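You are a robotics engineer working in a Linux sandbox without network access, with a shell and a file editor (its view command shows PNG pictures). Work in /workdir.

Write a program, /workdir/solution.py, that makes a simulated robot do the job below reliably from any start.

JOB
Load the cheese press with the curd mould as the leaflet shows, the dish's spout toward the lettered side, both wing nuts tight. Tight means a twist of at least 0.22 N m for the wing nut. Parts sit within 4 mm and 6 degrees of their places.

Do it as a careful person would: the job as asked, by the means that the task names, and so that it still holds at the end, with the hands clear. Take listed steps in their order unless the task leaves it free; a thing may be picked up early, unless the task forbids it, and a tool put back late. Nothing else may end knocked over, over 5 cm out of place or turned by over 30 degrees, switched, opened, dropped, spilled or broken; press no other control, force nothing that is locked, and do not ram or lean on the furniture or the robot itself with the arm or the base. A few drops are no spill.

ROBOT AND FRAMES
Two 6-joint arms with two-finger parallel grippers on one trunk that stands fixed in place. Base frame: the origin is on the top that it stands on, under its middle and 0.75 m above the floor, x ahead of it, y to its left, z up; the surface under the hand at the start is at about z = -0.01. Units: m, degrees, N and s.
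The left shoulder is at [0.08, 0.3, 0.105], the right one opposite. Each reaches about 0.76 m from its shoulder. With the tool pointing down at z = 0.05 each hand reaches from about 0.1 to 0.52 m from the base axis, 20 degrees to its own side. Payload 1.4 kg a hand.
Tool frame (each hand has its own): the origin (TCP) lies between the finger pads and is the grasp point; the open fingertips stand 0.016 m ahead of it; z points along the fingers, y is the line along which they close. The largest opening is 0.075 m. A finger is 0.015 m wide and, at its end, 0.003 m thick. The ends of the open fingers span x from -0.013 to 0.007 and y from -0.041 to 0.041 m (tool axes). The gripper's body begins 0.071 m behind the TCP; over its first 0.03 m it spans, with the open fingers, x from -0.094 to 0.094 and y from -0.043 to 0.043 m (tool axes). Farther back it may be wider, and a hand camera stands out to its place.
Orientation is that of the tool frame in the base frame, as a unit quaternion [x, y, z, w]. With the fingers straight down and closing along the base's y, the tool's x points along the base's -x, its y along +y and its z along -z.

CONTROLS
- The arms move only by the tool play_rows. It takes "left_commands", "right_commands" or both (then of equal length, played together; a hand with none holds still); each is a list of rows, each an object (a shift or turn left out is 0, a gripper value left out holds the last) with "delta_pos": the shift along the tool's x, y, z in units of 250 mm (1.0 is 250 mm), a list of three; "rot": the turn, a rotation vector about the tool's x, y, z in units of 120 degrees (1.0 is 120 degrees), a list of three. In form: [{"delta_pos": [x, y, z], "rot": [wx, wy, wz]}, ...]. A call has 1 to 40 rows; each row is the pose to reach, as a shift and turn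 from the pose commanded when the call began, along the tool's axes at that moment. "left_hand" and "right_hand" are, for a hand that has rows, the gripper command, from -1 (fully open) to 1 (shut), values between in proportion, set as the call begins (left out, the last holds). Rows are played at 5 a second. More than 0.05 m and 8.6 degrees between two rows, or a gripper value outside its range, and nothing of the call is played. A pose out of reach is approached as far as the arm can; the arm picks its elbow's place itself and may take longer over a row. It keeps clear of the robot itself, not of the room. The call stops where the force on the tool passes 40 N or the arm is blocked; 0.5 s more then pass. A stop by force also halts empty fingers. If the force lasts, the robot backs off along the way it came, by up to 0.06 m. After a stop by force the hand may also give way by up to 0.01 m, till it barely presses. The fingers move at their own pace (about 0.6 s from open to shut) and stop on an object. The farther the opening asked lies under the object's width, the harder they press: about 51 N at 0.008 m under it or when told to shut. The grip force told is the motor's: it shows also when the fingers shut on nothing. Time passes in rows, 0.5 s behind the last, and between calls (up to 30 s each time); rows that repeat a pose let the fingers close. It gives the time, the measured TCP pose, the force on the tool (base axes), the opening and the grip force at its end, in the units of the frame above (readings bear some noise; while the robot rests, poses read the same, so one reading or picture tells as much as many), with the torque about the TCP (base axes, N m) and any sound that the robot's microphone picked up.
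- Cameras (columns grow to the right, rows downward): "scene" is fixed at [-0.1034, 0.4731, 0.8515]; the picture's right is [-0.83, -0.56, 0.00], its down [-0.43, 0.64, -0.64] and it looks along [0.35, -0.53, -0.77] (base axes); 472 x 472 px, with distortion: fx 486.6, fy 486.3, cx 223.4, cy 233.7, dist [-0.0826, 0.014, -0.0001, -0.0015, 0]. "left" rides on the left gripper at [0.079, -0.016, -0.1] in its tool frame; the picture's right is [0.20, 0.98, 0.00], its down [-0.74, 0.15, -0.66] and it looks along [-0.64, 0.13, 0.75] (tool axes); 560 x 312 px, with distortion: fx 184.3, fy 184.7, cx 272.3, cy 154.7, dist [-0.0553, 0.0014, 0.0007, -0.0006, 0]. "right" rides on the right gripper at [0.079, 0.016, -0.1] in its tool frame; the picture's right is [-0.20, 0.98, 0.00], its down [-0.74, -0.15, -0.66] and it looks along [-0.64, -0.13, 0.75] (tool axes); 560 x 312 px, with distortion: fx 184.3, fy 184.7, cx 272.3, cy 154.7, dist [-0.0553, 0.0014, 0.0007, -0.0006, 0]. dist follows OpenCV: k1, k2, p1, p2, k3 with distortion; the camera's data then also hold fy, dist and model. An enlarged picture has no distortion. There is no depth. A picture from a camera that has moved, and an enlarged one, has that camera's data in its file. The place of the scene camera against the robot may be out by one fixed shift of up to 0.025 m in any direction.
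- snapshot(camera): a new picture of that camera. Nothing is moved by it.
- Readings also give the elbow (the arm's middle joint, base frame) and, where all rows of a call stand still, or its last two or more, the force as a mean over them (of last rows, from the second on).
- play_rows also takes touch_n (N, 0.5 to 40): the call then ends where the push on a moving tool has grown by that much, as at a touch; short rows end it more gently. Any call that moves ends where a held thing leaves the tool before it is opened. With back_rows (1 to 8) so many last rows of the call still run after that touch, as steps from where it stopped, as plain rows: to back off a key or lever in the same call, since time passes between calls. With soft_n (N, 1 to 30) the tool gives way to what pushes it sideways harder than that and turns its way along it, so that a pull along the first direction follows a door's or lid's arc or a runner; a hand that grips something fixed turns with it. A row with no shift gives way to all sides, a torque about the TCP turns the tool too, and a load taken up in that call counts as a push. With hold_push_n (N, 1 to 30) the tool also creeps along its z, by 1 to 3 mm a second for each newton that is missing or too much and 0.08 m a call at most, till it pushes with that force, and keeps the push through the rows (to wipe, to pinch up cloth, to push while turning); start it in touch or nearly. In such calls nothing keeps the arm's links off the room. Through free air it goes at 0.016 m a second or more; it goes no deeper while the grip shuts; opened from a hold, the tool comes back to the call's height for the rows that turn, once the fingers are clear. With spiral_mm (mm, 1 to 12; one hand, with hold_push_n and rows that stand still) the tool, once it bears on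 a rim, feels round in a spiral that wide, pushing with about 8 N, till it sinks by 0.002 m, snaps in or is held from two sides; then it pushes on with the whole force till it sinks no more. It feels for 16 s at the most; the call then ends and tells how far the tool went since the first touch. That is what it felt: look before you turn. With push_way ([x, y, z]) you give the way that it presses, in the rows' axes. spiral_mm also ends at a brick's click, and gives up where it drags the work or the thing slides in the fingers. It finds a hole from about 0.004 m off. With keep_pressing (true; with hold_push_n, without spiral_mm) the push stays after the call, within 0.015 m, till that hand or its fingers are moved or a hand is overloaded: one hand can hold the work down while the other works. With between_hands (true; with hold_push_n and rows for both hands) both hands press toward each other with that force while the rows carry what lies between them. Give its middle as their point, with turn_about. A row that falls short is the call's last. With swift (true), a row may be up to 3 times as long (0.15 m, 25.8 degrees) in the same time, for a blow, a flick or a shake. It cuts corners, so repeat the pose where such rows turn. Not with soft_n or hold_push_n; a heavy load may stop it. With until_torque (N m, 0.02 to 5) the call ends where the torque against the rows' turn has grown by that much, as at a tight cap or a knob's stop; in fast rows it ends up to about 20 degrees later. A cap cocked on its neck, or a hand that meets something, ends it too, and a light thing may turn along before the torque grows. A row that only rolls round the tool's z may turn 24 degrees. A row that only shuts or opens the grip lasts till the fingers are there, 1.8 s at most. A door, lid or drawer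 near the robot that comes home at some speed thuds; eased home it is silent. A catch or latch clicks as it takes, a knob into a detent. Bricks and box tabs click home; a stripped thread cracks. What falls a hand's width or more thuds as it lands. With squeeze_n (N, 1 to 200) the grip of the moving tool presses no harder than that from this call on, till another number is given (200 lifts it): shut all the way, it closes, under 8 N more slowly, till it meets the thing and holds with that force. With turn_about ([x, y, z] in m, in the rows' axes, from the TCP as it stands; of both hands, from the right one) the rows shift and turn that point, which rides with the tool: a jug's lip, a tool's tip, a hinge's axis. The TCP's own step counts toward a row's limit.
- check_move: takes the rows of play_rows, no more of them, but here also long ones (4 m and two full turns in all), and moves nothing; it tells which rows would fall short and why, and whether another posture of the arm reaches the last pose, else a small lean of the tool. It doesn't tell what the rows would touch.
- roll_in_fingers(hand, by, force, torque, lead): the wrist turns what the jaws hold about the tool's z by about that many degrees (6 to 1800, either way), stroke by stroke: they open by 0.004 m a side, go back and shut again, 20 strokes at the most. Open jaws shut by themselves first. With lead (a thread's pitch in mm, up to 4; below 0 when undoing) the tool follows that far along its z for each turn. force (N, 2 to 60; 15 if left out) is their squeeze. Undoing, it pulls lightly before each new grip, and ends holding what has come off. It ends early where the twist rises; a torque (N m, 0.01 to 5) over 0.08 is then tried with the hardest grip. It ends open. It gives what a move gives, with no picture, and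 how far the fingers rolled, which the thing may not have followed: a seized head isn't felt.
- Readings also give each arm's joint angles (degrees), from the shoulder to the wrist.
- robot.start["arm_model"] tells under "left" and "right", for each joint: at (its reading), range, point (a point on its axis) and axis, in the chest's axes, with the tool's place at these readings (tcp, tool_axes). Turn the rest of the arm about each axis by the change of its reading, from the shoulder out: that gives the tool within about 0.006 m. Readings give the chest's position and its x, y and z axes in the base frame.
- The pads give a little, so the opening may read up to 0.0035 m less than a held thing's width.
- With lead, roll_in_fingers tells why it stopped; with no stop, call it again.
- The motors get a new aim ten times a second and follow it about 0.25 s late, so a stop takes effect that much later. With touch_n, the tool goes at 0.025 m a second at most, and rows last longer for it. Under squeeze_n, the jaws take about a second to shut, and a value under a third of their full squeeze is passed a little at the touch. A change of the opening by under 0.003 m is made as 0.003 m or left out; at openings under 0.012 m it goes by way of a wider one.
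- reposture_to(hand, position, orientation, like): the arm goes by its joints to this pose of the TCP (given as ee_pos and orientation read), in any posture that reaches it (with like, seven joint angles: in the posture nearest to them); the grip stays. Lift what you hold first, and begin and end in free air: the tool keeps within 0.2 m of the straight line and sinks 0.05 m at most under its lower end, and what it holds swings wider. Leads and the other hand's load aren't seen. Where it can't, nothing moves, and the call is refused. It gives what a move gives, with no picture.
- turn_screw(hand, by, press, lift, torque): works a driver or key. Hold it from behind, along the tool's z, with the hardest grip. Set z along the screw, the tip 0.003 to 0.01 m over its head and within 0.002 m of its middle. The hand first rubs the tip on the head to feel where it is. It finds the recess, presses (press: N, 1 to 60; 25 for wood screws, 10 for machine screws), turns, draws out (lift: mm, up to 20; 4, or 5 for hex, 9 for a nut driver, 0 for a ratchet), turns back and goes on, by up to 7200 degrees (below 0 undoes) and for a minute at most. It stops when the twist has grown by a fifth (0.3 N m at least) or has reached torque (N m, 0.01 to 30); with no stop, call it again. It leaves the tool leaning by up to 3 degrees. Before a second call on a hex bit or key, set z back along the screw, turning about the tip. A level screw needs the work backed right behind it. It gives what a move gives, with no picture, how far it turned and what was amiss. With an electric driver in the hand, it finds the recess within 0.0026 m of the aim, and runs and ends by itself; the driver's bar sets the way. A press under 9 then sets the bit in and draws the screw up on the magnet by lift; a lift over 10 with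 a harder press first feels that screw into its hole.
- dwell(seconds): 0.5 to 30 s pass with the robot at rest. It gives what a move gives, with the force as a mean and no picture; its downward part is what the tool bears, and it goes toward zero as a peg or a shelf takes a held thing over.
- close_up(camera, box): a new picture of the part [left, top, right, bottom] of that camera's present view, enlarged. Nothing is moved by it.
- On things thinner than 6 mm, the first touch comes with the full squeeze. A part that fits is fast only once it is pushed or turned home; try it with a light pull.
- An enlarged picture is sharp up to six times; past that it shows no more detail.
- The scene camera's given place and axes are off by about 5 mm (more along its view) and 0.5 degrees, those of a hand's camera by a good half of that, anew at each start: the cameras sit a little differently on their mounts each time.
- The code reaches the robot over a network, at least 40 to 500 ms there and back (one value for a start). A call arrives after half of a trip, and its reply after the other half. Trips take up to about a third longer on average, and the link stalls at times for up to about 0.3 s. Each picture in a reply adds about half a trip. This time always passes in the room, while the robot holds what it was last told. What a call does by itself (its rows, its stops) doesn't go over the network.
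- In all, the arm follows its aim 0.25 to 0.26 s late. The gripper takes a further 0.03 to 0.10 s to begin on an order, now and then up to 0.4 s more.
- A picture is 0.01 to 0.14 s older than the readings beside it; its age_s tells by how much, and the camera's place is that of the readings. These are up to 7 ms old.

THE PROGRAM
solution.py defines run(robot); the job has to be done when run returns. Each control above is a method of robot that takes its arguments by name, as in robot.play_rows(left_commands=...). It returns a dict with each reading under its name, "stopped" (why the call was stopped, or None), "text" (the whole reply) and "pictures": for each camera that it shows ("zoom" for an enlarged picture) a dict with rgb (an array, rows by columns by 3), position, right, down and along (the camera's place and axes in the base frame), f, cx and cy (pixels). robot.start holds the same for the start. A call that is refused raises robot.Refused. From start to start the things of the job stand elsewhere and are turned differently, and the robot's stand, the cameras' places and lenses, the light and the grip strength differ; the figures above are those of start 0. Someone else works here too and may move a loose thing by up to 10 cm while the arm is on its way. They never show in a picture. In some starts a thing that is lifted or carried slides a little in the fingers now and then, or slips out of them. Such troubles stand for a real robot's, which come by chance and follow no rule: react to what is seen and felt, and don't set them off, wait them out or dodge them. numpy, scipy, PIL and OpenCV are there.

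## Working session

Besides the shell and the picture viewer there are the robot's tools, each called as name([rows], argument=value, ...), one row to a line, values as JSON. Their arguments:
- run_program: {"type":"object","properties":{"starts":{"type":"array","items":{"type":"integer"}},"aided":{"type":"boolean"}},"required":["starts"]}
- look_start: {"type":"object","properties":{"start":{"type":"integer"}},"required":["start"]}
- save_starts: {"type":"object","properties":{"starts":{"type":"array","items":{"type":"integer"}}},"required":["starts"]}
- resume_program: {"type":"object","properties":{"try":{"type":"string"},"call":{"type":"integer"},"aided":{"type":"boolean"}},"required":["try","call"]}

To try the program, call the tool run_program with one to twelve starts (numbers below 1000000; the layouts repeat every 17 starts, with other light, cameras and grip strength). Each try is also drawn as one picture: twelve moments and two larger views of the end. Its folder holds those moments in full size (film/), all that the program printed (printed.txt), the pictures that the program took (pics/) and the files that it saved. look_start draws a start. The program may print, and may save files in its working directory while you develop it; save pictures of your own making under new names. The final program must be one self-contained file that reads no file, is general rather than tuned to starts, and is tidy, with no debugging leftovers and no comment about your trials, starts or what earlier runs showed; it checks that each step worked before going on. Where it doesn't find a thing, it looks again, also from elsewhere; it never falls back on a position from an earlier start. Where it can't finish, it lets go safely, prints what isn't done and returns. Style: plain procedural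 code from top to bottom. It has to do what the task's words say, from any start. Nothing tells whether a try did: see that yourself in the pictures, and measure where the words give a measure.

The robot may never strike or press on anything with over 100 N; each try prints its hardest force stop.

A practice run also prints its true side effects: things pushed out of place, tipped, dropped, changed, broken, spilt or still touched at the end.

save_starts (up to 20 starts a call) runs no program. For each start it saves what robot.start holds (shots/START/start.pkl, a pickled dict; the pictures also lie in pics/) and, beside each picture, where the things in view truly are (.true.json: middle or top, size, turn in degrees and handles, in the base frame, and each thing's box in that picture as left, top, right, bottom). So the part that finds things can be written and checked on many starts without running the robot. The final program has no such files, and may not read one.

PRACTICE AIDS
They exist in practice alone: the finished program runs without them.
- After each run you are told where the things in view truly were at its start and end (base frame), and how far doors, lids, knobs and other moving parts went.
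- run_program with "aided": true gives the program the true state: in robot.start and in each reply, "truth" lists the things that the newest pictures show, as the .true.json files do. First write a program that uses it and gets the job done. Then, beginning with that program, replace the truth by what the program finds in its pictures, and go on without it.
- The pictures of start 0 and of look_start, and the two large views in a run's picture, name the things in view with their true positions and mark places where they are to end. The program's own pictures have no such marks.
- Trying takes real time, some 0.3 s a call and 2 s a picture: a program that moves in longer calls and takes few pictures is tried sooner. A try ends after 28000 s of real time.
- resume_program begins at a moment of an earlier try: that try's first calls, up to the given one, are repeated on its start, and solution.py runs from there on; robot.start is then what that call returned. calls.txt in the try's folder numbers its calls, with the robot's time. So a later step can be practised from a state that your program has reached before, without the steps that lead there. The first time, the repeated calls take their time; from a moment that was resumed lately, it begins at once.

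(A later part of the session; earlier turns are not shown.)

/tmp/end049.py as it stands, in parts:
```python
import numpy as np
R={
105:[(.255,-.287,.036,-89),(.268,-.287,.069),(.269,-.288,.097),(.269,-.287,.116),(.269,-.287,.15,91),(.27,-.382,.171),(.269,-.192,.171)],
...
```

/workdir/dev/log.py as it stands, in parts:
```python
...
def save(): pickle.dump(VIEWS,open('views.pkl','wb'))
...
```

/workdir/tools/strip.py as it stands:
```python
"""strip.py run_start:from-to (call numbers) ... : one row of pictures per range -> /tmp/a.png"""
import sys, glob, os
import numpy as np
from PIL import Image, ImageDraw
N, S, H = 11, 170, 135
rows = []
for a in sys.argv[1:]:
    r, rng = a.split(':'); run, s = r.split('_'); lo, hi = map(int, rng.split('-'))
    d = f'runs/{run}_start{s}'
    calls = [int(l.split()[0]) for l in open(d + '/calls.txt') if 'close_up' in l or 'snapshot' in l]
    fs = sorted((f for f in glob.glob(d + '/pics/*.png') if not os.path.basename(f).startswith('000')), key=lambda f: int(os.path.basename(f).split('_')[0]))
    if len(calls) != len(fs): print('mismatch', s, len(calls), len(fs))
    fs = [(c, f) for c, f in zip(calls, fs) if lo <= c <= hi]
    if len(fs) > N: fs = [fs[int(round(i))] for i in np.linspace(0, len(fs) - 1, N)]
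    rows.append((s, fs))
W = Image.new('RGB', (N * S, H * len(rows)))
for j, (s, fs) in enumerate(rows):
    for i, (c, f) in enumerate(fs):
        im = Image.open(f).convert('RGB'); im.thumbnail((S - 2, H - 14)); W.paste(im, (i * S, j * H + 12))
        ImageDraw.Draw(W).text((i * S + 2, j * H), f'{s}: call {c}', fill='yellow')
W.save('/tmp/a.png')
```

View /tmp/a.png

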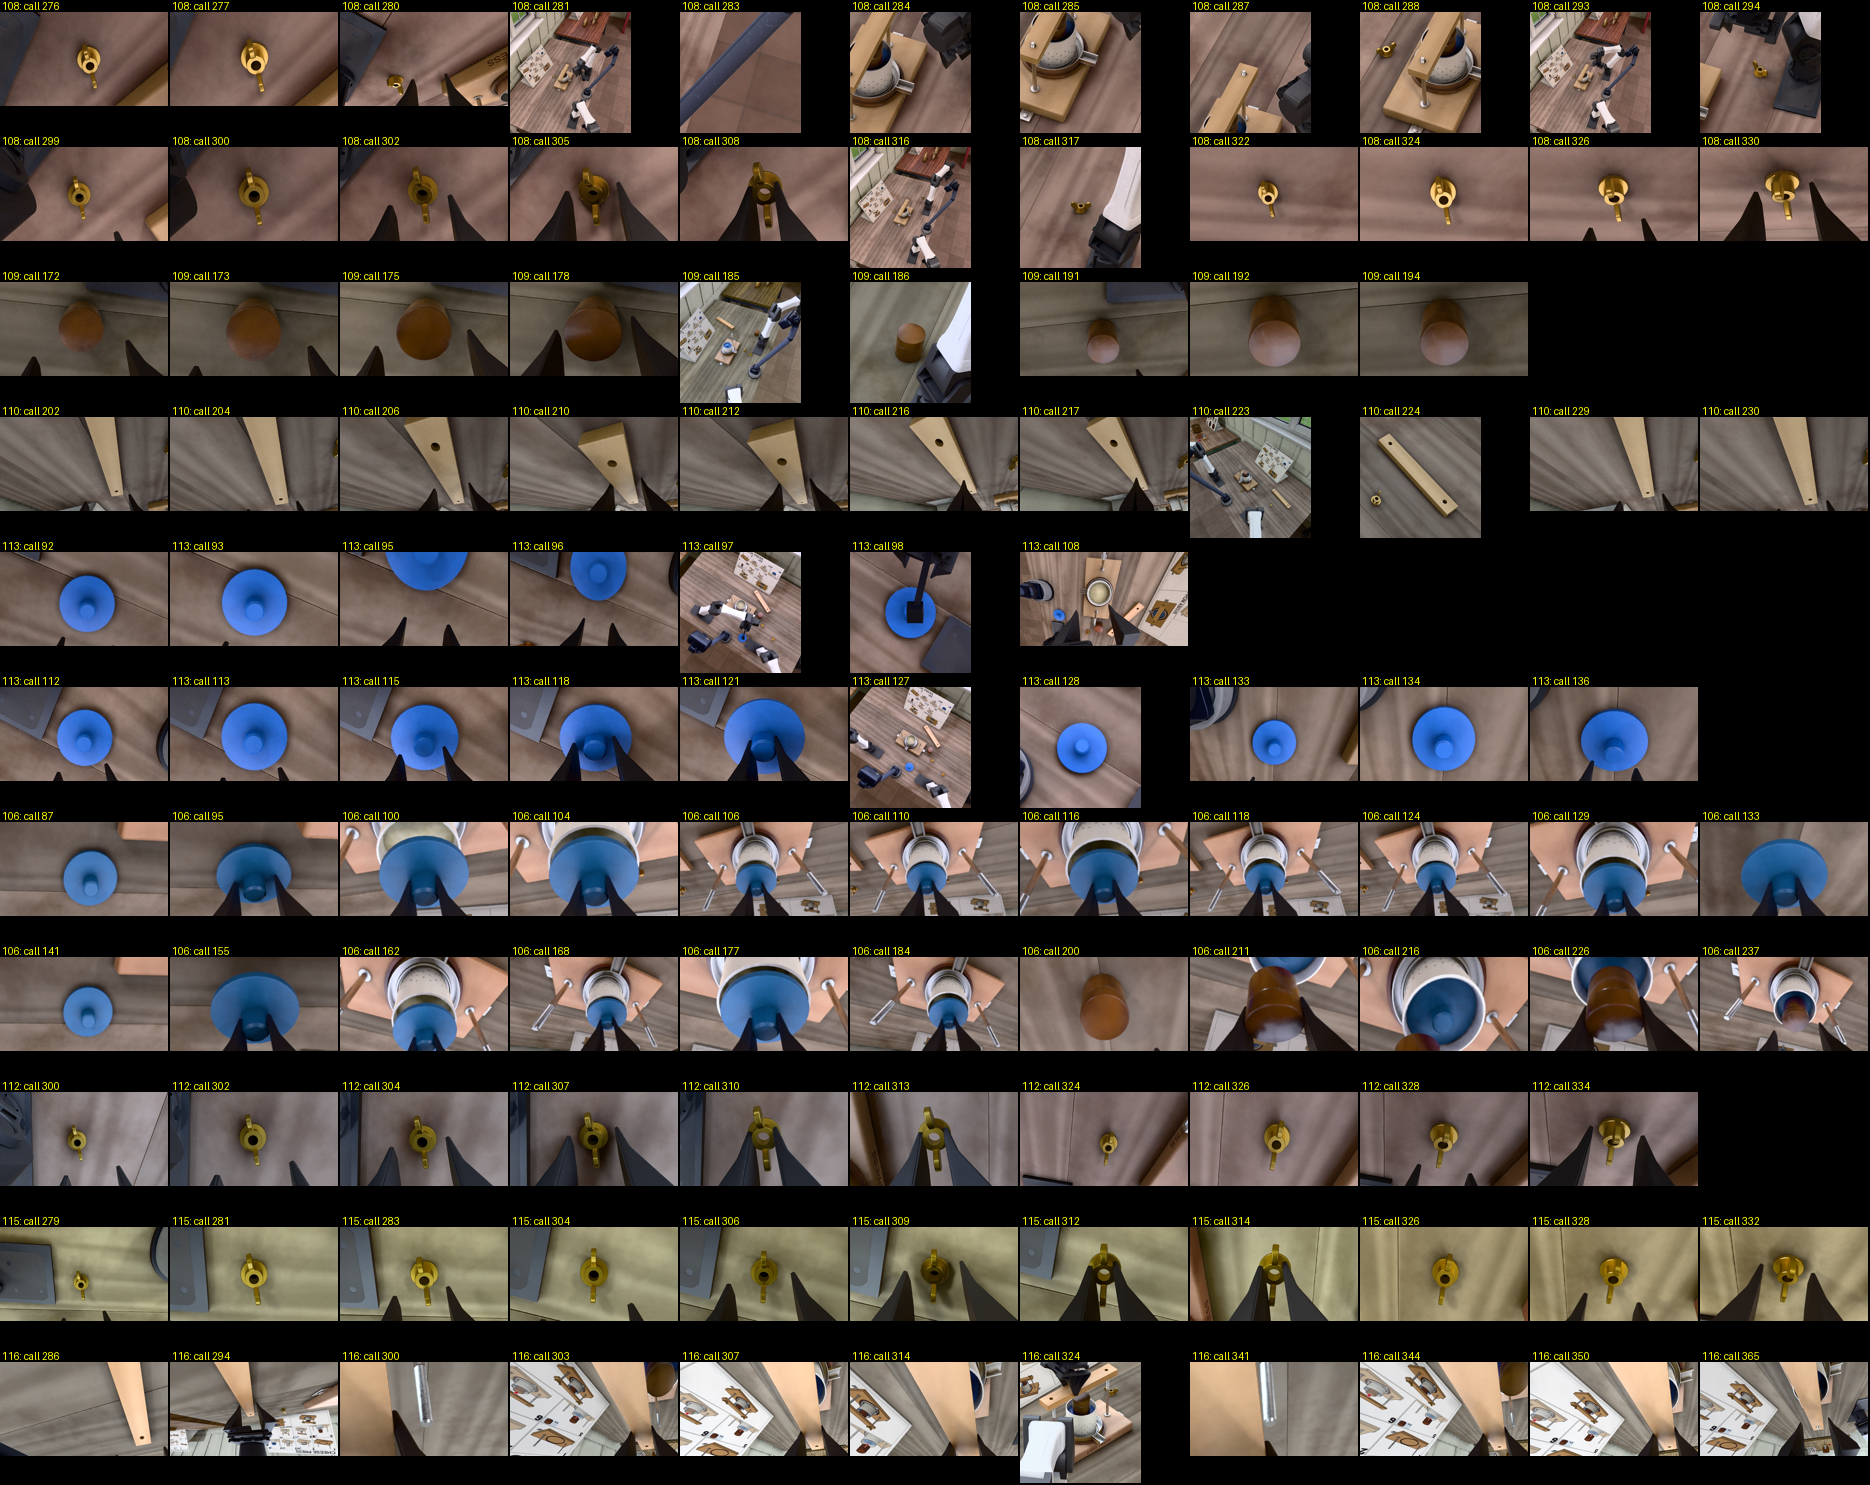

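run_program(starts=[117,118,119,120,121,122,123,124,125,126,127,128])

```text
start 117: the program ran to its end; ended at 2072 s after 713 calls; force stops 0; side effects: none; picture: runs/050_start117/film.png
truly, at the start (base frame, m): whey dish middle [0.283, 0.343, 0.004], turned -28.0 degrees; curd mould middle [0.448, 0.205, 0.034], turned -88.0 degrees; follower plate middle [0.473, -0.035, 0.008], turned -94.0 degrees; pressure block middle [0.174, -0.14, 0.019], turned -104.0 degrees; press bar middle [0.479, -0.296, 0.003], turned 93.0 degrees; wing nut middle [0.46, 0.102, 0.005], turned -112.0 degrees; wing nut middle [0.269, -0.125, 0.005], turned 44.0 degrees; cheese press leaflet middle [0.692, 0.096, 0.127], turned -90.0 degrees
truly, at the end (base frame, m): whey dish middle [0.311, 0.071, 0.032], turned -90.0 degrees; curd mould middle [0.328, 0.071, 0.065], turned -141.0 degrees; follower plate middle [0.327, 0.069, 0.093], turned -53.0 degrees; pressure block middle [0.327, 0.068, 0.112], turned -115.0 degrees; press bar middle [0.324, 0.071, 0.146], turned -91.0 degrees; wing nut middle [0.327, 0.165, 0.166], turned -80.0 degrees; wing nut middle [0.325, -0.025, 0.166], turned -121.0 degrees

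start 118: the program ran to its end; ended at 1873 s after 637 calls; force stops 0; side effects: none; picture: runs/050_start118/film.png
truly, at the start (base frame, m): whey dish middle [0.235, 0.25, 0.007], turned 158.0 degrees; curd mould middle [0.464, 0.056, 0.037], turned 36.0 degrees; follower plate middle [0.442, -0.161, 0.011], turned 12.0 degrees; pressure block middle [0.135, 0.031, 0.022], turned 27.0 degrees; press bar middle [0.249, -0.243, 0.006], turned 167.0 degrees; wing nut middle [0.211, -0.008, 0.009], turned -73.0 degrees; cheese press leaflet middle [0.662, 0.053, 0.13], turned -87.0 degrees
truly, at the end (base frame, m): whey dish middle [0.288, 0.033, 0.035], turned -89.0 degrees; curd mould middle [0.304, 0.033, 0.068], turned 27.0 degrees; follower plate middle [0.303, 0.034, 0.096], turned 36.0 degrees; pressure block middle [0.302, 0.034, 0.115], turned 19.0 degrees; press bar middle [0.302, 0.034, 0.149], turned -89.0 degrees; wing nut middle [0.305, -0.062, 0.17], turned -88.0 degrees; wing nut middle [0.3, 0.128, 0.169], turned -27.0 degrees

start 119: the program ran to its end; ended at 1541 s after 550 calls; force stops 0; side effects: none; picture: runs/050_start119/film.png
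truly, at the start (base frame, m): whey dish middle [0.312, 0.274, 0.0], turned -94.0 degrees; curd mould middle [0.341, 0.089, 0.03], turned -20.0 degrees; follower plate middle [0.294, -0.221, 0.004], turned -179.0 degrees; pressure block middle [0.182, -0.227, 0.015], turned 88.0 degrees; press bar middle [0.294, -0.397, -0.001], turned -66.0 degrees; wing nut middle [0.372, -0.166, 0.002], turned 91.0 degrees; wing nut middle [0.414, -0.288, 0.002], turned 56.0 degrees; cheese press leaflet middle [0.563, -0.078, 0.123], turned -85.0 degrees
truly, at the end (base frame, m): whey dish middle [0.207, 0.01, 0.028], turned -90.0 degrees; curd mould middle [0.221, 0.011, 0.061], turned -40.0 degrees; follower plate middle [0.22, 0.01, 0.089], turned 140.0 degrees; pressure block middle [0.221, 0.011, 0.108], turned -71.0 degrees; press bar middle [0.22, 0.011, 0.142], turned 90.0 degrees; wing nut middle [0.222, -0.085, 0.163], turned -82.0 degrees; wing nut middle [0.22, 0.105, 0.163], turned -174.0 degrees

start 120: the program ran to its end; ended at 1999 s after 674 calls; force stops 0; side effects: none; picture: runs/050_start120/film.png
truly, at the start (base frame, m): whey dish middle [0.192, 0.458, 0.009], turned 132.0 degrees; curd mould middle [0.208, 0.275, 0.039], turned 108.0 degrees; follower plate middle [0.412, 0.059, 0.013], turned 13.0 degrees; pressure block middle [0.138, -0.126, 0.024], turned -136.0 degrees; press bar middle [0.431, -0.197, 0.008], turned 6.0 degrees; wing nut middle [0.443, 0.232, 0.011], turned -82.0 degrees; wing nut middle [0.606, -0.011, 0.011], turned -149.0 degrees; cheese press leaflet middle [0.653, 0.266, 0.132], turned -97.0 degrees
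truly, at the end (base frame, m): whey dish middle [0.315, 0.25, 0.037], turned -91.0 degrees; curd mould middle [0.329, 0.251, 0.07], turned 100.0 degrees; follower plate middle [0.328, 0.251, 0.098], turned 22.0 degrees; pressure block middle [0.328, 0.25, 0.117], turned -67.0 degrees; press bar middle [0.33, 0.251, 0.151], turned -95.0 degrees; wing nut middle [0.337, 0.345, 0.171], turned 38.0 degrees; wing nut middle [0.322, 0.156, 0.172], turned 84.0 degrees

start 121: the program ran to its end; ended at 2184 s after 837 calls; force stops 0; side effects: none; picture: runs/050_start121/film.png
truly, at the start (base frame, m): whey dish middle [0.216, 0.334, 0.005], turned 38.0 degrees; curd mould middle [0.416, 0.234, 0.035], turned 81.0 degrees; follower plate middle [0.491, -0.1, 0.009], turned 47.0 degrees; pressure block middle [0.347, -0.135, 0.02], turned -6.0 degrees; press bar middle [0.178, -0.189, 0.004], turned -65.0 degrees; wing nut middle [0.212, 0.042, 0.007], turned -51.0 degrees; wing nut middle [0.286, -0.21, 0.007], turned -45.0 degrees; cheese press leaflet middle [0.605, 0.216, 0.128], turned -78.0 degrees
truly, at the end (base frame, m): whey dish middle [0.296, 0.092, 0.033], turned -84.0 degrees; curd mould middle [0.311, 0.095, 0.066], turned 36.0 degrees; follower plate middle [0.311, 0.094, 0.094], turned 43.0 degrees; pressure block middle [0.312, 0.094, 0.113], turned -23.0 degrees; press bar middle [0.311, 0.093, 0.147], turned -84.0 degrees; wing nut middle [0.301, 0.188, 0.167], turned 0.0 degrees; wing nut middle [0.322, -0.001, 0.168], turned 60.0 degrees

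start 122: the program ran to its end; ended at 1459 s after 631 calls; force stops 0; side effects: none; picture: runs/050_start122/film.png
truly, at the start (base frame, m): whey dish middle [0.345, 0.063, 0.008], turned -79.0 degrees; curd mould middle [0.397, -0.259, 0.038], turned -1.0 degrees; follower plate middle [0.423, -0.554, 0.012], turned -107.0 degrees; pressure block middle [0.381, -0.451, 0.023], turned 60.0 degrees; press bar middle [0.029, -0.546, 0.007], turned -89.0 degrees; wing nut middle [0.367, -0.7, 0.01], turned 50.0 degrees; wing nut middle [0.182, -0.682, 0.01], turned 103.0 degrees
truly, at the end (base frame, m): whey dish middle [0.255, -0.288, 0.036], turned -90.0 degrees; curd mould middle [0.268, -0.288, 0.069], turned 60.0 degrees; follower plate middle [0.269, -0.288, 0.097], turned -107.0 degrees; pressure block middle [0.27, -0.289, 0.116], turned 130.0 degrees; press bar middle [0.269, -0.287, 0.15], turned 90.0 degrees; wing nut middle [0.27, -0.382, 0.171], turned -17.0 degrees; wing nut middle [0.269, -0.192, 0.171], turned 6.0 degrees

start 123: the program ran to its end; ended at 1665 s after 591 calls; force stops 0; side effects: none; picture: runs/050_start123/film.png
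truly, at the start (base frame, m): whey dish middle [0.278, 0.055, 0.007], turned -131.0 degrees; curd mould middle [0.167, -0.159, 0.037], turned -108.0 degrees; follower plate middle [0.471, -0.394, 0.011], turned 101.0 degrees; pressure block middle [0.163, -0.571, 0.022], turned 123.0 degrees; press bar middle [0.224, -0.468, 0.006], turned -5.0 degrees; wing nut middle [0.429, -0.191, 0.009], turned 112.0 degrees; wing nut middle [0.434, -0.576, 0.009], turned 146.0 degrees
truly, at the end (base frame, m): whey dish middle [0.313, -0.254, 0.035], turned -84.0 degrees; curd mould middle [0.327, -0.251, 0.068], turned -172.0 degrees; follower plate middle [0.328, -0.251, 0.096], turned 86.0 degrees; pressure block middle [0.328, -0.251, 0.115], turned -150.0 degrees; press bar middle [0.327, -0.252, 0.149], turned -84.0 degrees; wing nut middle [0.338, -0.346, 0.17], turned -158.0 degrees; wing nut middle [0.317, -0.157, 0.17], turned -45.0 degrees

start 124: the program ran to its end; ended at 1535 s after 603 calls; force stops 0; side effects: none; picture: runs/050_start124/film.png
truly, at the start (base frame, m): whey dish middle [0.176, 0.524, 0.005], turned 10.0 degrees; curd mould middle [0.41, 0.303, 0.035], turned 160.0 degrees; follower plate middle [0.041, 0.109, 0.009], turned 34.0 degrees; pressure block middle [0.203, 0.071, 0.02], turned -91.0 degrees; press bar middle [0.337, -0.072, 0.004], turned 55.0 degrees; wing nut middle [0.348, 0.134, 0.006], turned 21.0 degrees; cheese press leaflet middle [0.611, 0.364, 0.127], turned -90.0 degrees
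truly, at the end (base frame, m): whey dish middle [0.264, 0.31, 0.033], turned -97.0 degrees; curd mould middle [0.278, 0.308, 0.066], turned -130.0 degrees; follower plate middle [0.279, 0.308, 0.094], turned 67.0 degrees; pressure block middle [0.28, 0.308, 0.113], turned -26.0 degrees; press bar middle [0.279, 0.308, 0.146], turned -97.0 degrees; wing nut middle [0.29, 0.403, 0.167], turned 175.0 degrees; wing nut middle [0.267, 0.214, 0.167], turned 138.0 degrees

start 125: the program ran to its end; ended at 1964 s after 613 calls; force stops 0; side effects: none; picture: runs/050_start125/film.png
truly, at the start (base frame, m): whey dish middle [0.147, -0.069, 0.007], turned -71.0 degrees; curd mould middle [0.38, 0.159, 0.037], turned 143.0 degrees; follower plate middle [0.306, -0.33, 0.011], turned -6.0 degrees; pressure block middle [0.411, -0.24, 0.022], turned -104.0 degrees; press bar middle [0.115, -0.509, 0.006], turned 43.0 degrees; wing nut middle [0.429, -0.129, 0.009], turned -135.0 degrees; wing nut middle [0.155, -0.194, 0.009], turned -38.0 degrees; cheese press leaflet middle [0.643, -0.129, 0.13], turned -103.0 degrees
truly, at the end (base frame, m): whey dish middle [0.287, -0.109, 0.035], turned -94.0 degrees; curd mould middle [0.302, -0.109, 0.068], turned 132.0 degrees; follower plate middle [0.302, -0.109, 0.096], turned 39.0 degrees; pressure block middle [0.302, -0.109, 0.115], turned -89.0 degrees; press bar middle [0.301, -0.11, 0.149], turned -94.0 degrees; wing nut middle [0.295, -0.205, 0.17], turned 39.0 degrees; wing nut middle [0.309, -0.016, 0.17], turned 162.0 degrees

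start 126: the program ran to its end; ended at 1749 s after 643 calls; force stops 0; side effects: none; picture: runs/050_start126/film.png
truly, at the start (base frame, m): whey dish middle [0.169, 0.162, 0.003], turned 117.0 degrees; curd mould middle [0.147, -0.024, 0.033], turned -171.0 degrees; follower plate middle [0.427, -0.233, 0.007], turned 83.0 degrees; pressure block middle [0.141, -0.406, 0.018], turned 8.0 degrees; press bar middle [0.517, -0.414, 0.002], turned 166.0 degrees; wing nut middle [0.106, -0.16, 0.005], turned -55.0 degrees; wing nut middle [0.174, -0.18, 0.005], turned -103.0 degrees; cheese press leaflet middle [0.629, -0.056, 0.126], turned -85.0 degrees
truly, at the end (base frame, m): whey dish middle [0.294, -0.095, 0.031], turned -87.0 degrees; curd mould middle [0.31, -0.094, 0.064], turned -145.0 degrees; follower plate middle [0.311, -0.095, 0.092], turned 89.0 degrees; pressure block middle [0.311, -0.095, 0.111], turned 148.0 degrees; press bar middle [0.309, -0.093, 0.145], turned -87.0 degrees; wing nut middle [0.313, -0.188, 0.166], turned -152.0 degrees; wing nut middle [0.304, 0.001, 0.166], turned 80.0 degrees

start 127: the program ran to its end; ended at 1715 s after 637 calls; force stops 0; side effects: none; picture: runs/050_start127/film.png
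truly, at the start (base frame, m): whey dish middle [0.238, 0.382, 0.007], turned 161.0 degrees; curd mould middle [0.437, 0.265, 0.037], turned -158.0 degrees; follower plate middle [0.23, -0.205, 0.011], turned -38.0 degrees; pressure block middle [0.217, -0.102, 0.022], turned -134.0 degrees; press bar middle [0.425, -0.319, 0.006], turned 77.0 degrees; wing nut middle [0.19, -0.002, 0.008], turned -180.0 degrees; wing nut middle [0.303, -0.308, 0.008], turned -160.0 degrees; cheese press leaflet middle [0.661, 0.024, 0.129], turned -96.0 degrees
truly, at the end (base frame, m): whey dish middle [0.287, 0.078, 0.035], turned -91.0 degrees; curd mould middle [0.303, 0.079, 0.067], turned 151.0 degrees; follower plate middle [0.302, 0.078, 0.095], turned -87.0 degrees; pressure block middle [0.301, 0.078, 0.114], turned -83.0 degrees; press bar middle [0.301, 0.079, 0.148], turned 89.0 degrees; wing nut middle [0.304, 0.174, 0.169], turned -86.0 degrees; wing nut middle [0.299, -0.016, 0.169], turned 49.0 degrees

start 128: the program ran to its end; ended at 2076 s after 740 calls; force stops 0; side effects: none; picture: runs/050_start128/film.png
truly, at the start (base frame, m): whey dish middle [0.268, 0.385, 0.007], turned -104.0 degrees; curd mould middle [0.404, 0.231, 0.037], turned -8.0 degrees; follower plate middle [0.158, 0.162, 0.011], turned -61.0 degrees; pressure block middle [0.452, -0.141, 0.022], turned -19.0 degrees; press bar middle [0.398, -0.293, 0.006], turned -138.0 degrees; wing nut middle [0.32, -0.112, 0.008], turned 109.0 degrees; wing nut middle [0.137, -0.003, 0.008], turned 156.0 degrees; cheese press leaflet middle [0.602, 0.217, 0.129], turned -76.0 degrees
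truly, at the end (base frame, m): whey dish middle [0.28, 0.111, 0.035], turned -83.0 degrees; curd mould middle [0.294, 0.114, 0.068], turned -109.0 degrees; follower plate middle [0.295, 0.113, 0.096], turned 59.0 degrees; pressure block middle [0.295, 0.114, 0.115], turned 68.0 degrees; press bar middle [0.294, 0.115, 0.149], turned -84.0 degrees; wing nut middle [0.285, 0.208, 0.169], turned 125.0 degrees; wing nut middle [0.305, 0.019, 0.169], turned -127.0 degrees
```

```bash
cd /workdir && cmp solution.py /tmp/final_v3.py && cmp solution.py runs/050_start117/solution.py && echo same; cat runs/050_*/printed.txt | wc -c
python3 - <<'E'
import re
s=open('/tmp/end049.py').read()
new='''R={
117:[(.311,.071,.032,-90),(.328,.071,.065),(.327,.069,.093),(.327,.068,.112),(.324,.071,.146,-91),(.327,.165,.166),(.325,-.025,.166)],
118:[(.288,.033,.035,-89),(.304,.033,.068),(.303,.034,.096),(.302,.034,.115),(.302,.034,.149,-89),(.305,-.062,.17),(.3,.128,.169)],
119:[(.207,.01,.028,-90),(.221,.011,.061),(.22,.01,.089),(.221,.011,.108),(.22,.011,.142,90),(.222,-.085,.163),(.22,.105,.163)],
120:[(.315,.25,.037,-91),(.329,.251,.07),(.328,.251,.098),(.328,.25,.117),(.33,.251,.151,-95),(.337,.345,.171),(.322,.156,.172)],
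121:[(.296,.092,.033,-84),(.311,.095,.066),(.311,.094,.094),(.312,.094,.113),(.311,.093,.147,-84),(.301,.188,.167),(.322,-.001,.168)],
122:[(.255,-.288,.036,-90),(.268,-.288,.069),(.269,-.288,.097),(.27,-.289,.116),(.269,-.287,.15,90),(.27,-.382,.171),(.269,-.192,.171)],
123:[(.313,-.254,.035,-84),(.327,-.251,.068),(.328,-.251,.096),(.328,-.251,.115),(.327,-.252,.149,-84),(.338,-.346,.17),(.317,-.157,.17)],
124:[(.264,.31,.033,-97),(.278,.308,.066),(.279,.308,.094),(.28,.308,.113),(.279,.308,.146,-97),(.29,.403,.167),(.267,.214,.167)],
125:[(.287,-.109,.035,-94),(.302,-.109,.068),(.302,-.109,.096),(.302,-.109,.115),(.301,-.11,.149,-94),(.295,-.205,.17),(.309,-.016,.17)],
126:[(.294,-.095,.031,-87),(.31,-.094,.064),(.311,-.095,.092),(.311,-.095,.111),(.309,-.093,.145,-87),(.313,-.188,.166),(.304,.001,.166)],
127:[(.287,.078,.035,-91),(.303,.079,.067),(.302,.078,.095),(.301,.078,.114),(.301,.079,.148,89),(.304,.174,.169),(.299,-.016,.169)],
128:[(.28,.111,.035,-83),(.294,.114,.068),(.295,.113,.096),(.295,.114,.115),(.294,.115,.149,-84),(.285,.208,.169),(.305,.019,.169)]}
'''
exec('import numpy as np\n'+new+s[s.index('for s,'):])
E
for s in $(seq 117 128); do echo "$s: takes $(grep check_move runs/050_start$s/calls.txt | awk '{printf "%s ",$1}') | snaps $(grep snapshot runs/050_start$s/calls.txt | awk '{printf "%s ",$1}')"; done
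python3 - <<'E'
from PIL import Image, ImageDraw
import glob
W=Image.new('RGB',(1600,1200))
for i,s in enumerate(range(117,129)):
    im=Image.open(sorted(glob.glob(f'/workdir/runs/050_start{s}/film/*.png'))[-1]).convert('RGB').crop((120,0,520,400))
    ImageDraw.Draw(im).text((5,5),str(s),fill='yellow'); W.paste(im,(400*(i%4),400*(i//4)))
W.save('/tmp/ends.png')
E
```

```text
same
0
117 off mm dish 1.0 mould 2.2 foll 1.4 block 2.2 bar 2.2 | deg dish 0.6 bar -0.4 | heights [33, 61, 80, 114, 134, 134]
118 off mm dish 0.4 mould 1.5 foll 1.1 block 1.1 bar 1.1 | deg dish -0.5 bar -0.5 | heights [33, 61, 80, 114, 135, 134]
119 off mm dish 0.5 mould 1.0 foll 1.0 block 1.0 bar 1.4 | deg dish -0.6 bar -0.6 | heights [33, 61, 80, 114, 135, 135]
120 off mm dish 1.6 mould 0.7 foll 1.6 block 1.6 bar 0.7 | deg dish 3.5 bar -0.5 | heights [33, 61, 80, 114, 134, 135]
121 off mm dish 1.1 mould 1.6 foll 0.7 block 0.7 bar 0.7 | deg dish -0.3 bar -0.3 | heights [33, 61, 80, 114, 134, 135]
122 off mm dish 0.9 mould 1.8 foll 1.1 block 2.1 bar 0.5 | deg dish -0.3 bar -0.3 | heights [33, 61, 80, 114, 135, 135]
123 off mm dish 0.9 mould 0.7 foll 0.7 block 0.7 bar 0.7 | deg dish -0.3 bar -0.3 | heights [33, 61, 80, 114, 135, 135]
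124 off mm dish 0.3 mould 0.7 foll 0.7 block 1.6 bar 0.7 | deg dish -0.1 bar -0.1 | heights [33, 61, 80, 113, 134, 134]
125 off mm dish 0.7 mould 1.5 foll 1.5 block 1.5 bar 1.1 | deg dish 0.2 bar 0.2 | heights [33, 61, 80, 114, 135, 135]
126 off mm dish 0.8 mould 1.6 foll 2.9 block 2.9 bar 0.7 | deg dish 0.3 bar 0.3 | heights [33, 61, 80, 114, 135, 135]
127 off mm dish 1.4 mould 1.5 foll 1.1 block 1.1 bar 0.5 | deg dish 0.5 bar 0.5 | heights [32, 60, 79, 113, 134, 134]
128 off mm dish 1.1 mould 1.1 foll 0.5 block 0.5 bar 1.8 | deg dish 1.0 bar -0.0 | heights [33, 61, 80, 114, 134, 134]
117: takes 21 54 103 124 170 220 269 374 506  | snaps 7 9 116 
118: takes 54 96 141 201 248 270 320 464  | snaps 7 9 25 29 40 43 48 50 267 
119: takes 21 57 105 142 187 235 376  | snaps 7 9 
120: takes 20 42 84 119 179 226 252 274 323 345 483  | snaps 7 9 249 330 338 342 
121: takes 48 81 120 158 179 185 210 233 247 276 330 382 503 526 572 590 623  | snaps 6 8 25 29 41 45 175 230 273 523 558 565 569 617 
122: takes 129 162 195 234 274 323 450  | snaps 6 8 26 33 46 53 63 67 74 78 86 90 99 103 111 115 122 126 
123: takes 20 51 106 163 208 252 410  | snaps 6 8 
124: takes 42 63 97 131 174 221 269 302 439  | snaps 6 12 14 31 38 60 
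125: takes 22 59 95 153 199 260 413  | snaps 7 9 
126: takes 20 61 96 153 216 266 443 445 447 472  | snaps 6 8 
127: takes 22 63 71 127 176 223 273 423  | snaps 7 9 68 
128: takes 30 72 109 152 215 257 305 327 366 388 529  | snaps 6 8 26 324 350 356 363 
```

View /tmp/ends.png

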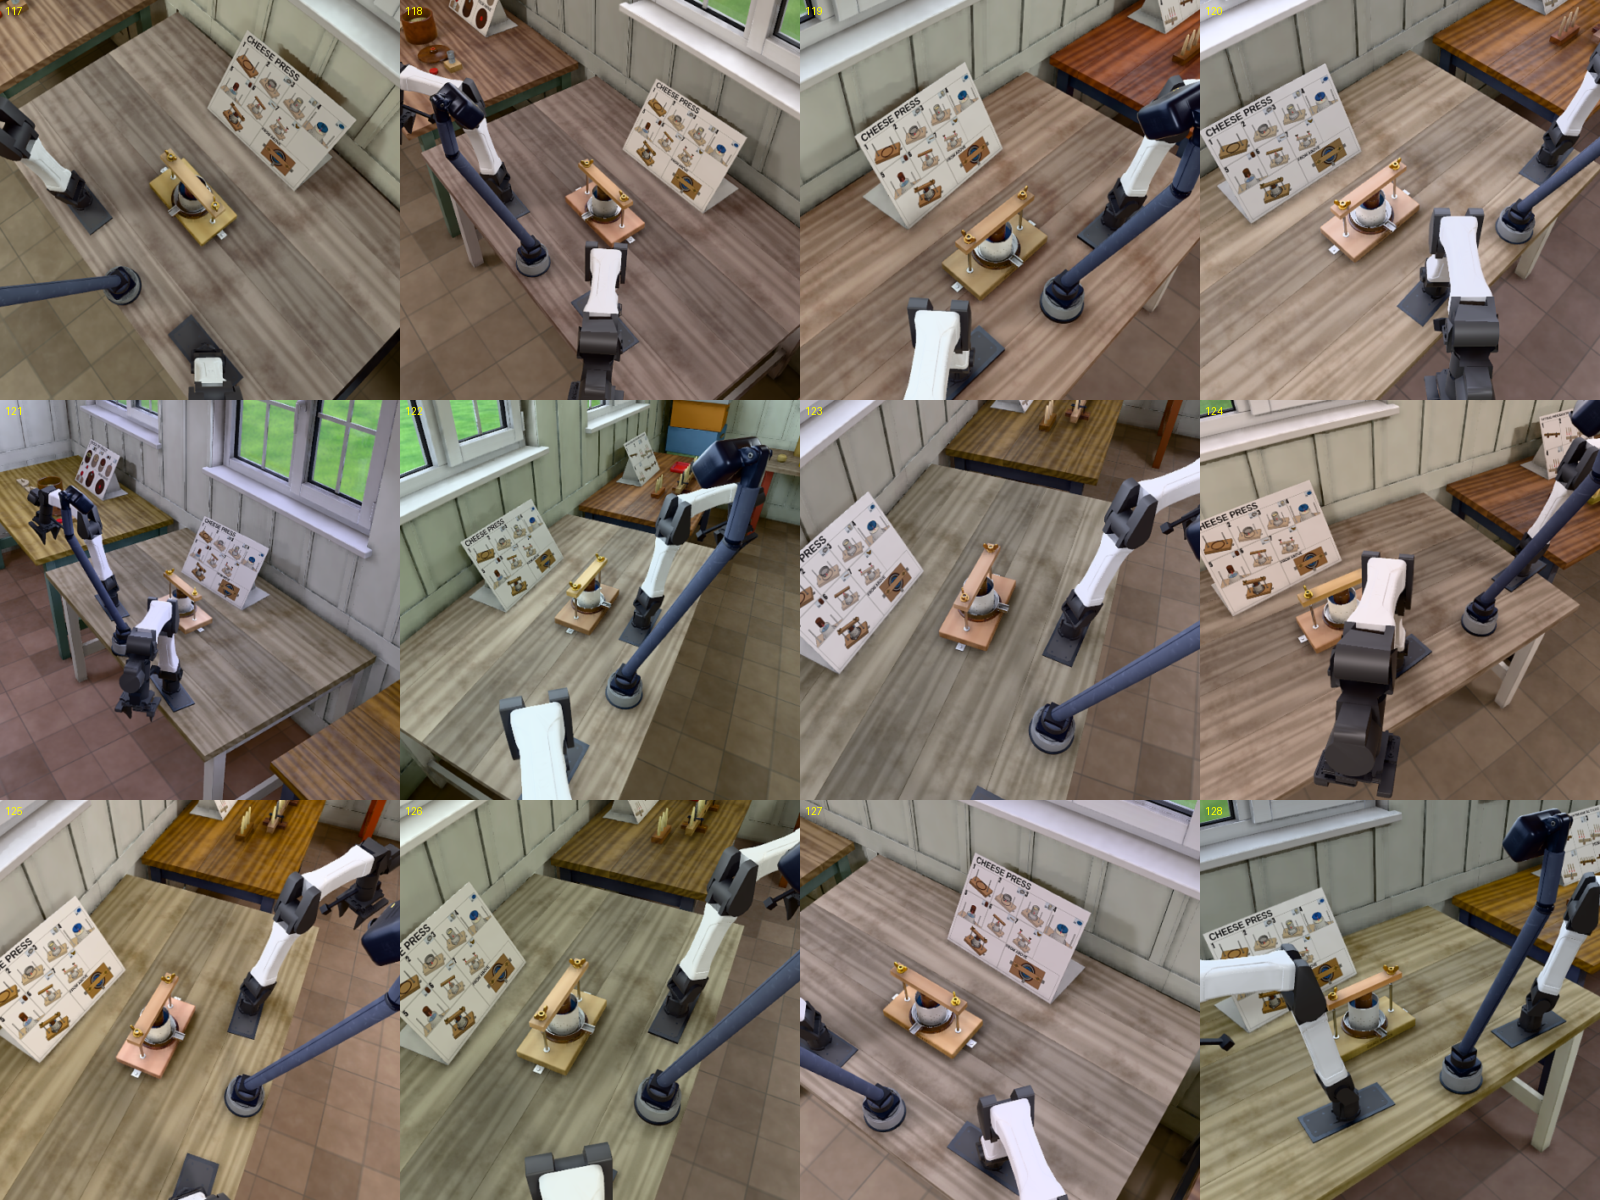

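```bash
cd /workdir && python3 tools/strip.py 050_117:103-127 050_118:248-273 050_120:226-256 050_120:323-349 050_121:158-188 050_121:210-250 050_121:250-280 050_121:503-530 050_121:532-575 050_121:575-627 050_127:63-75 050_128:305-330 050_128:331-370
```

```text
(no output)
```

View /tmp/a.png

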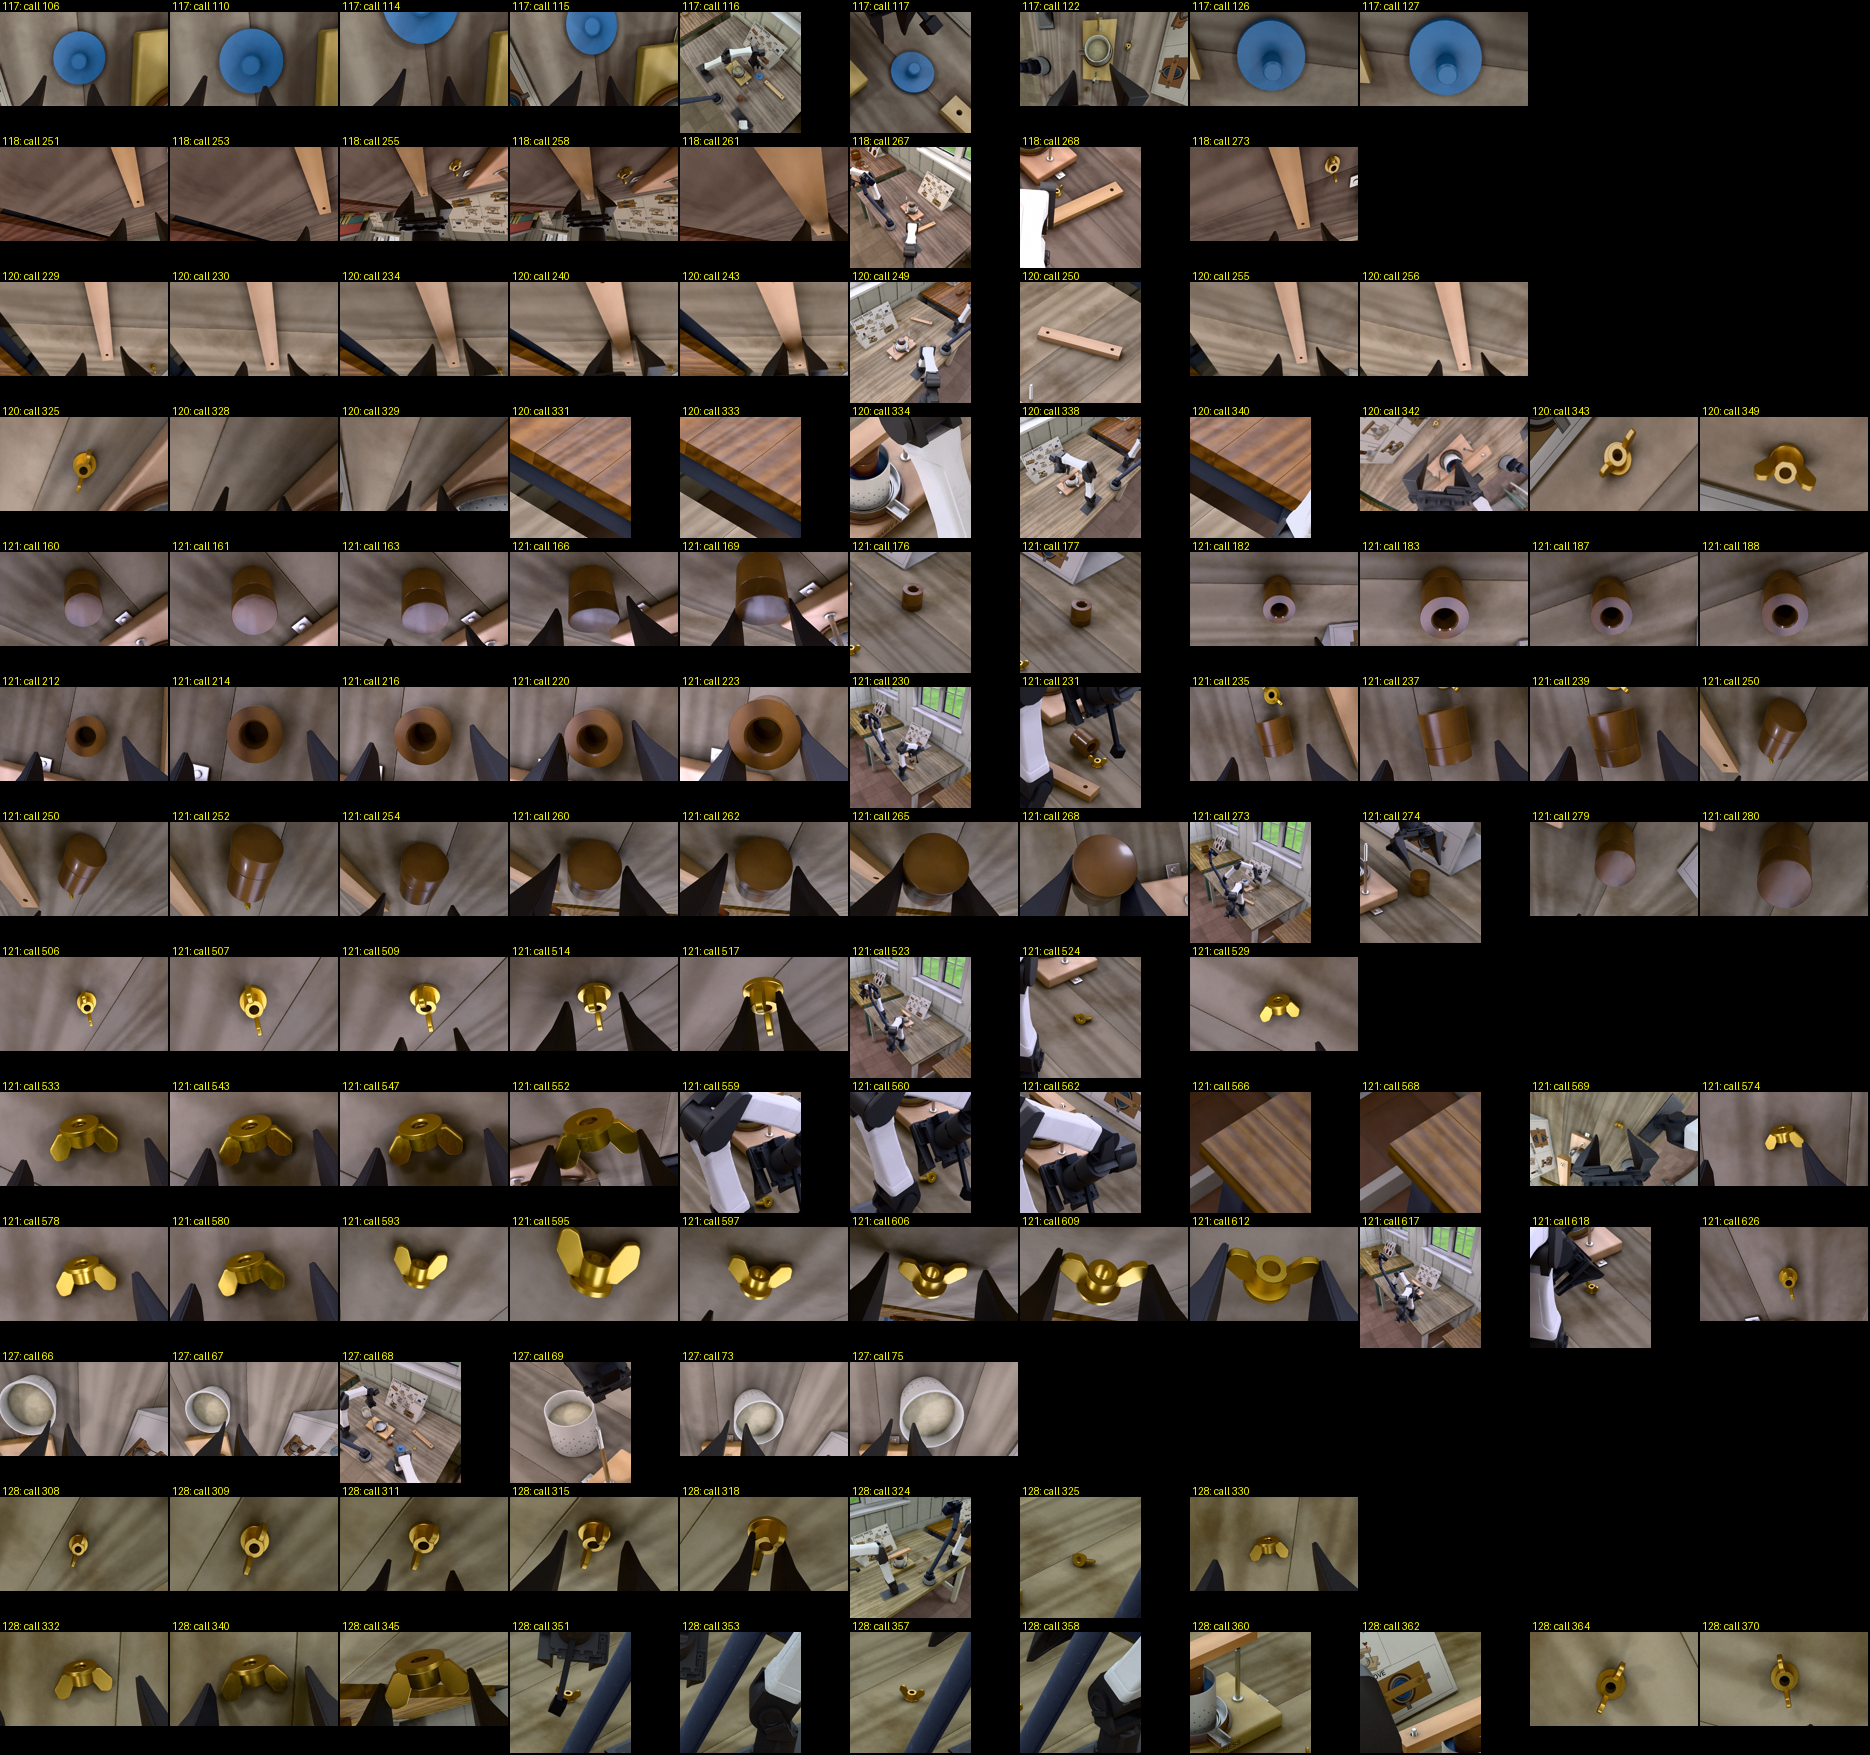

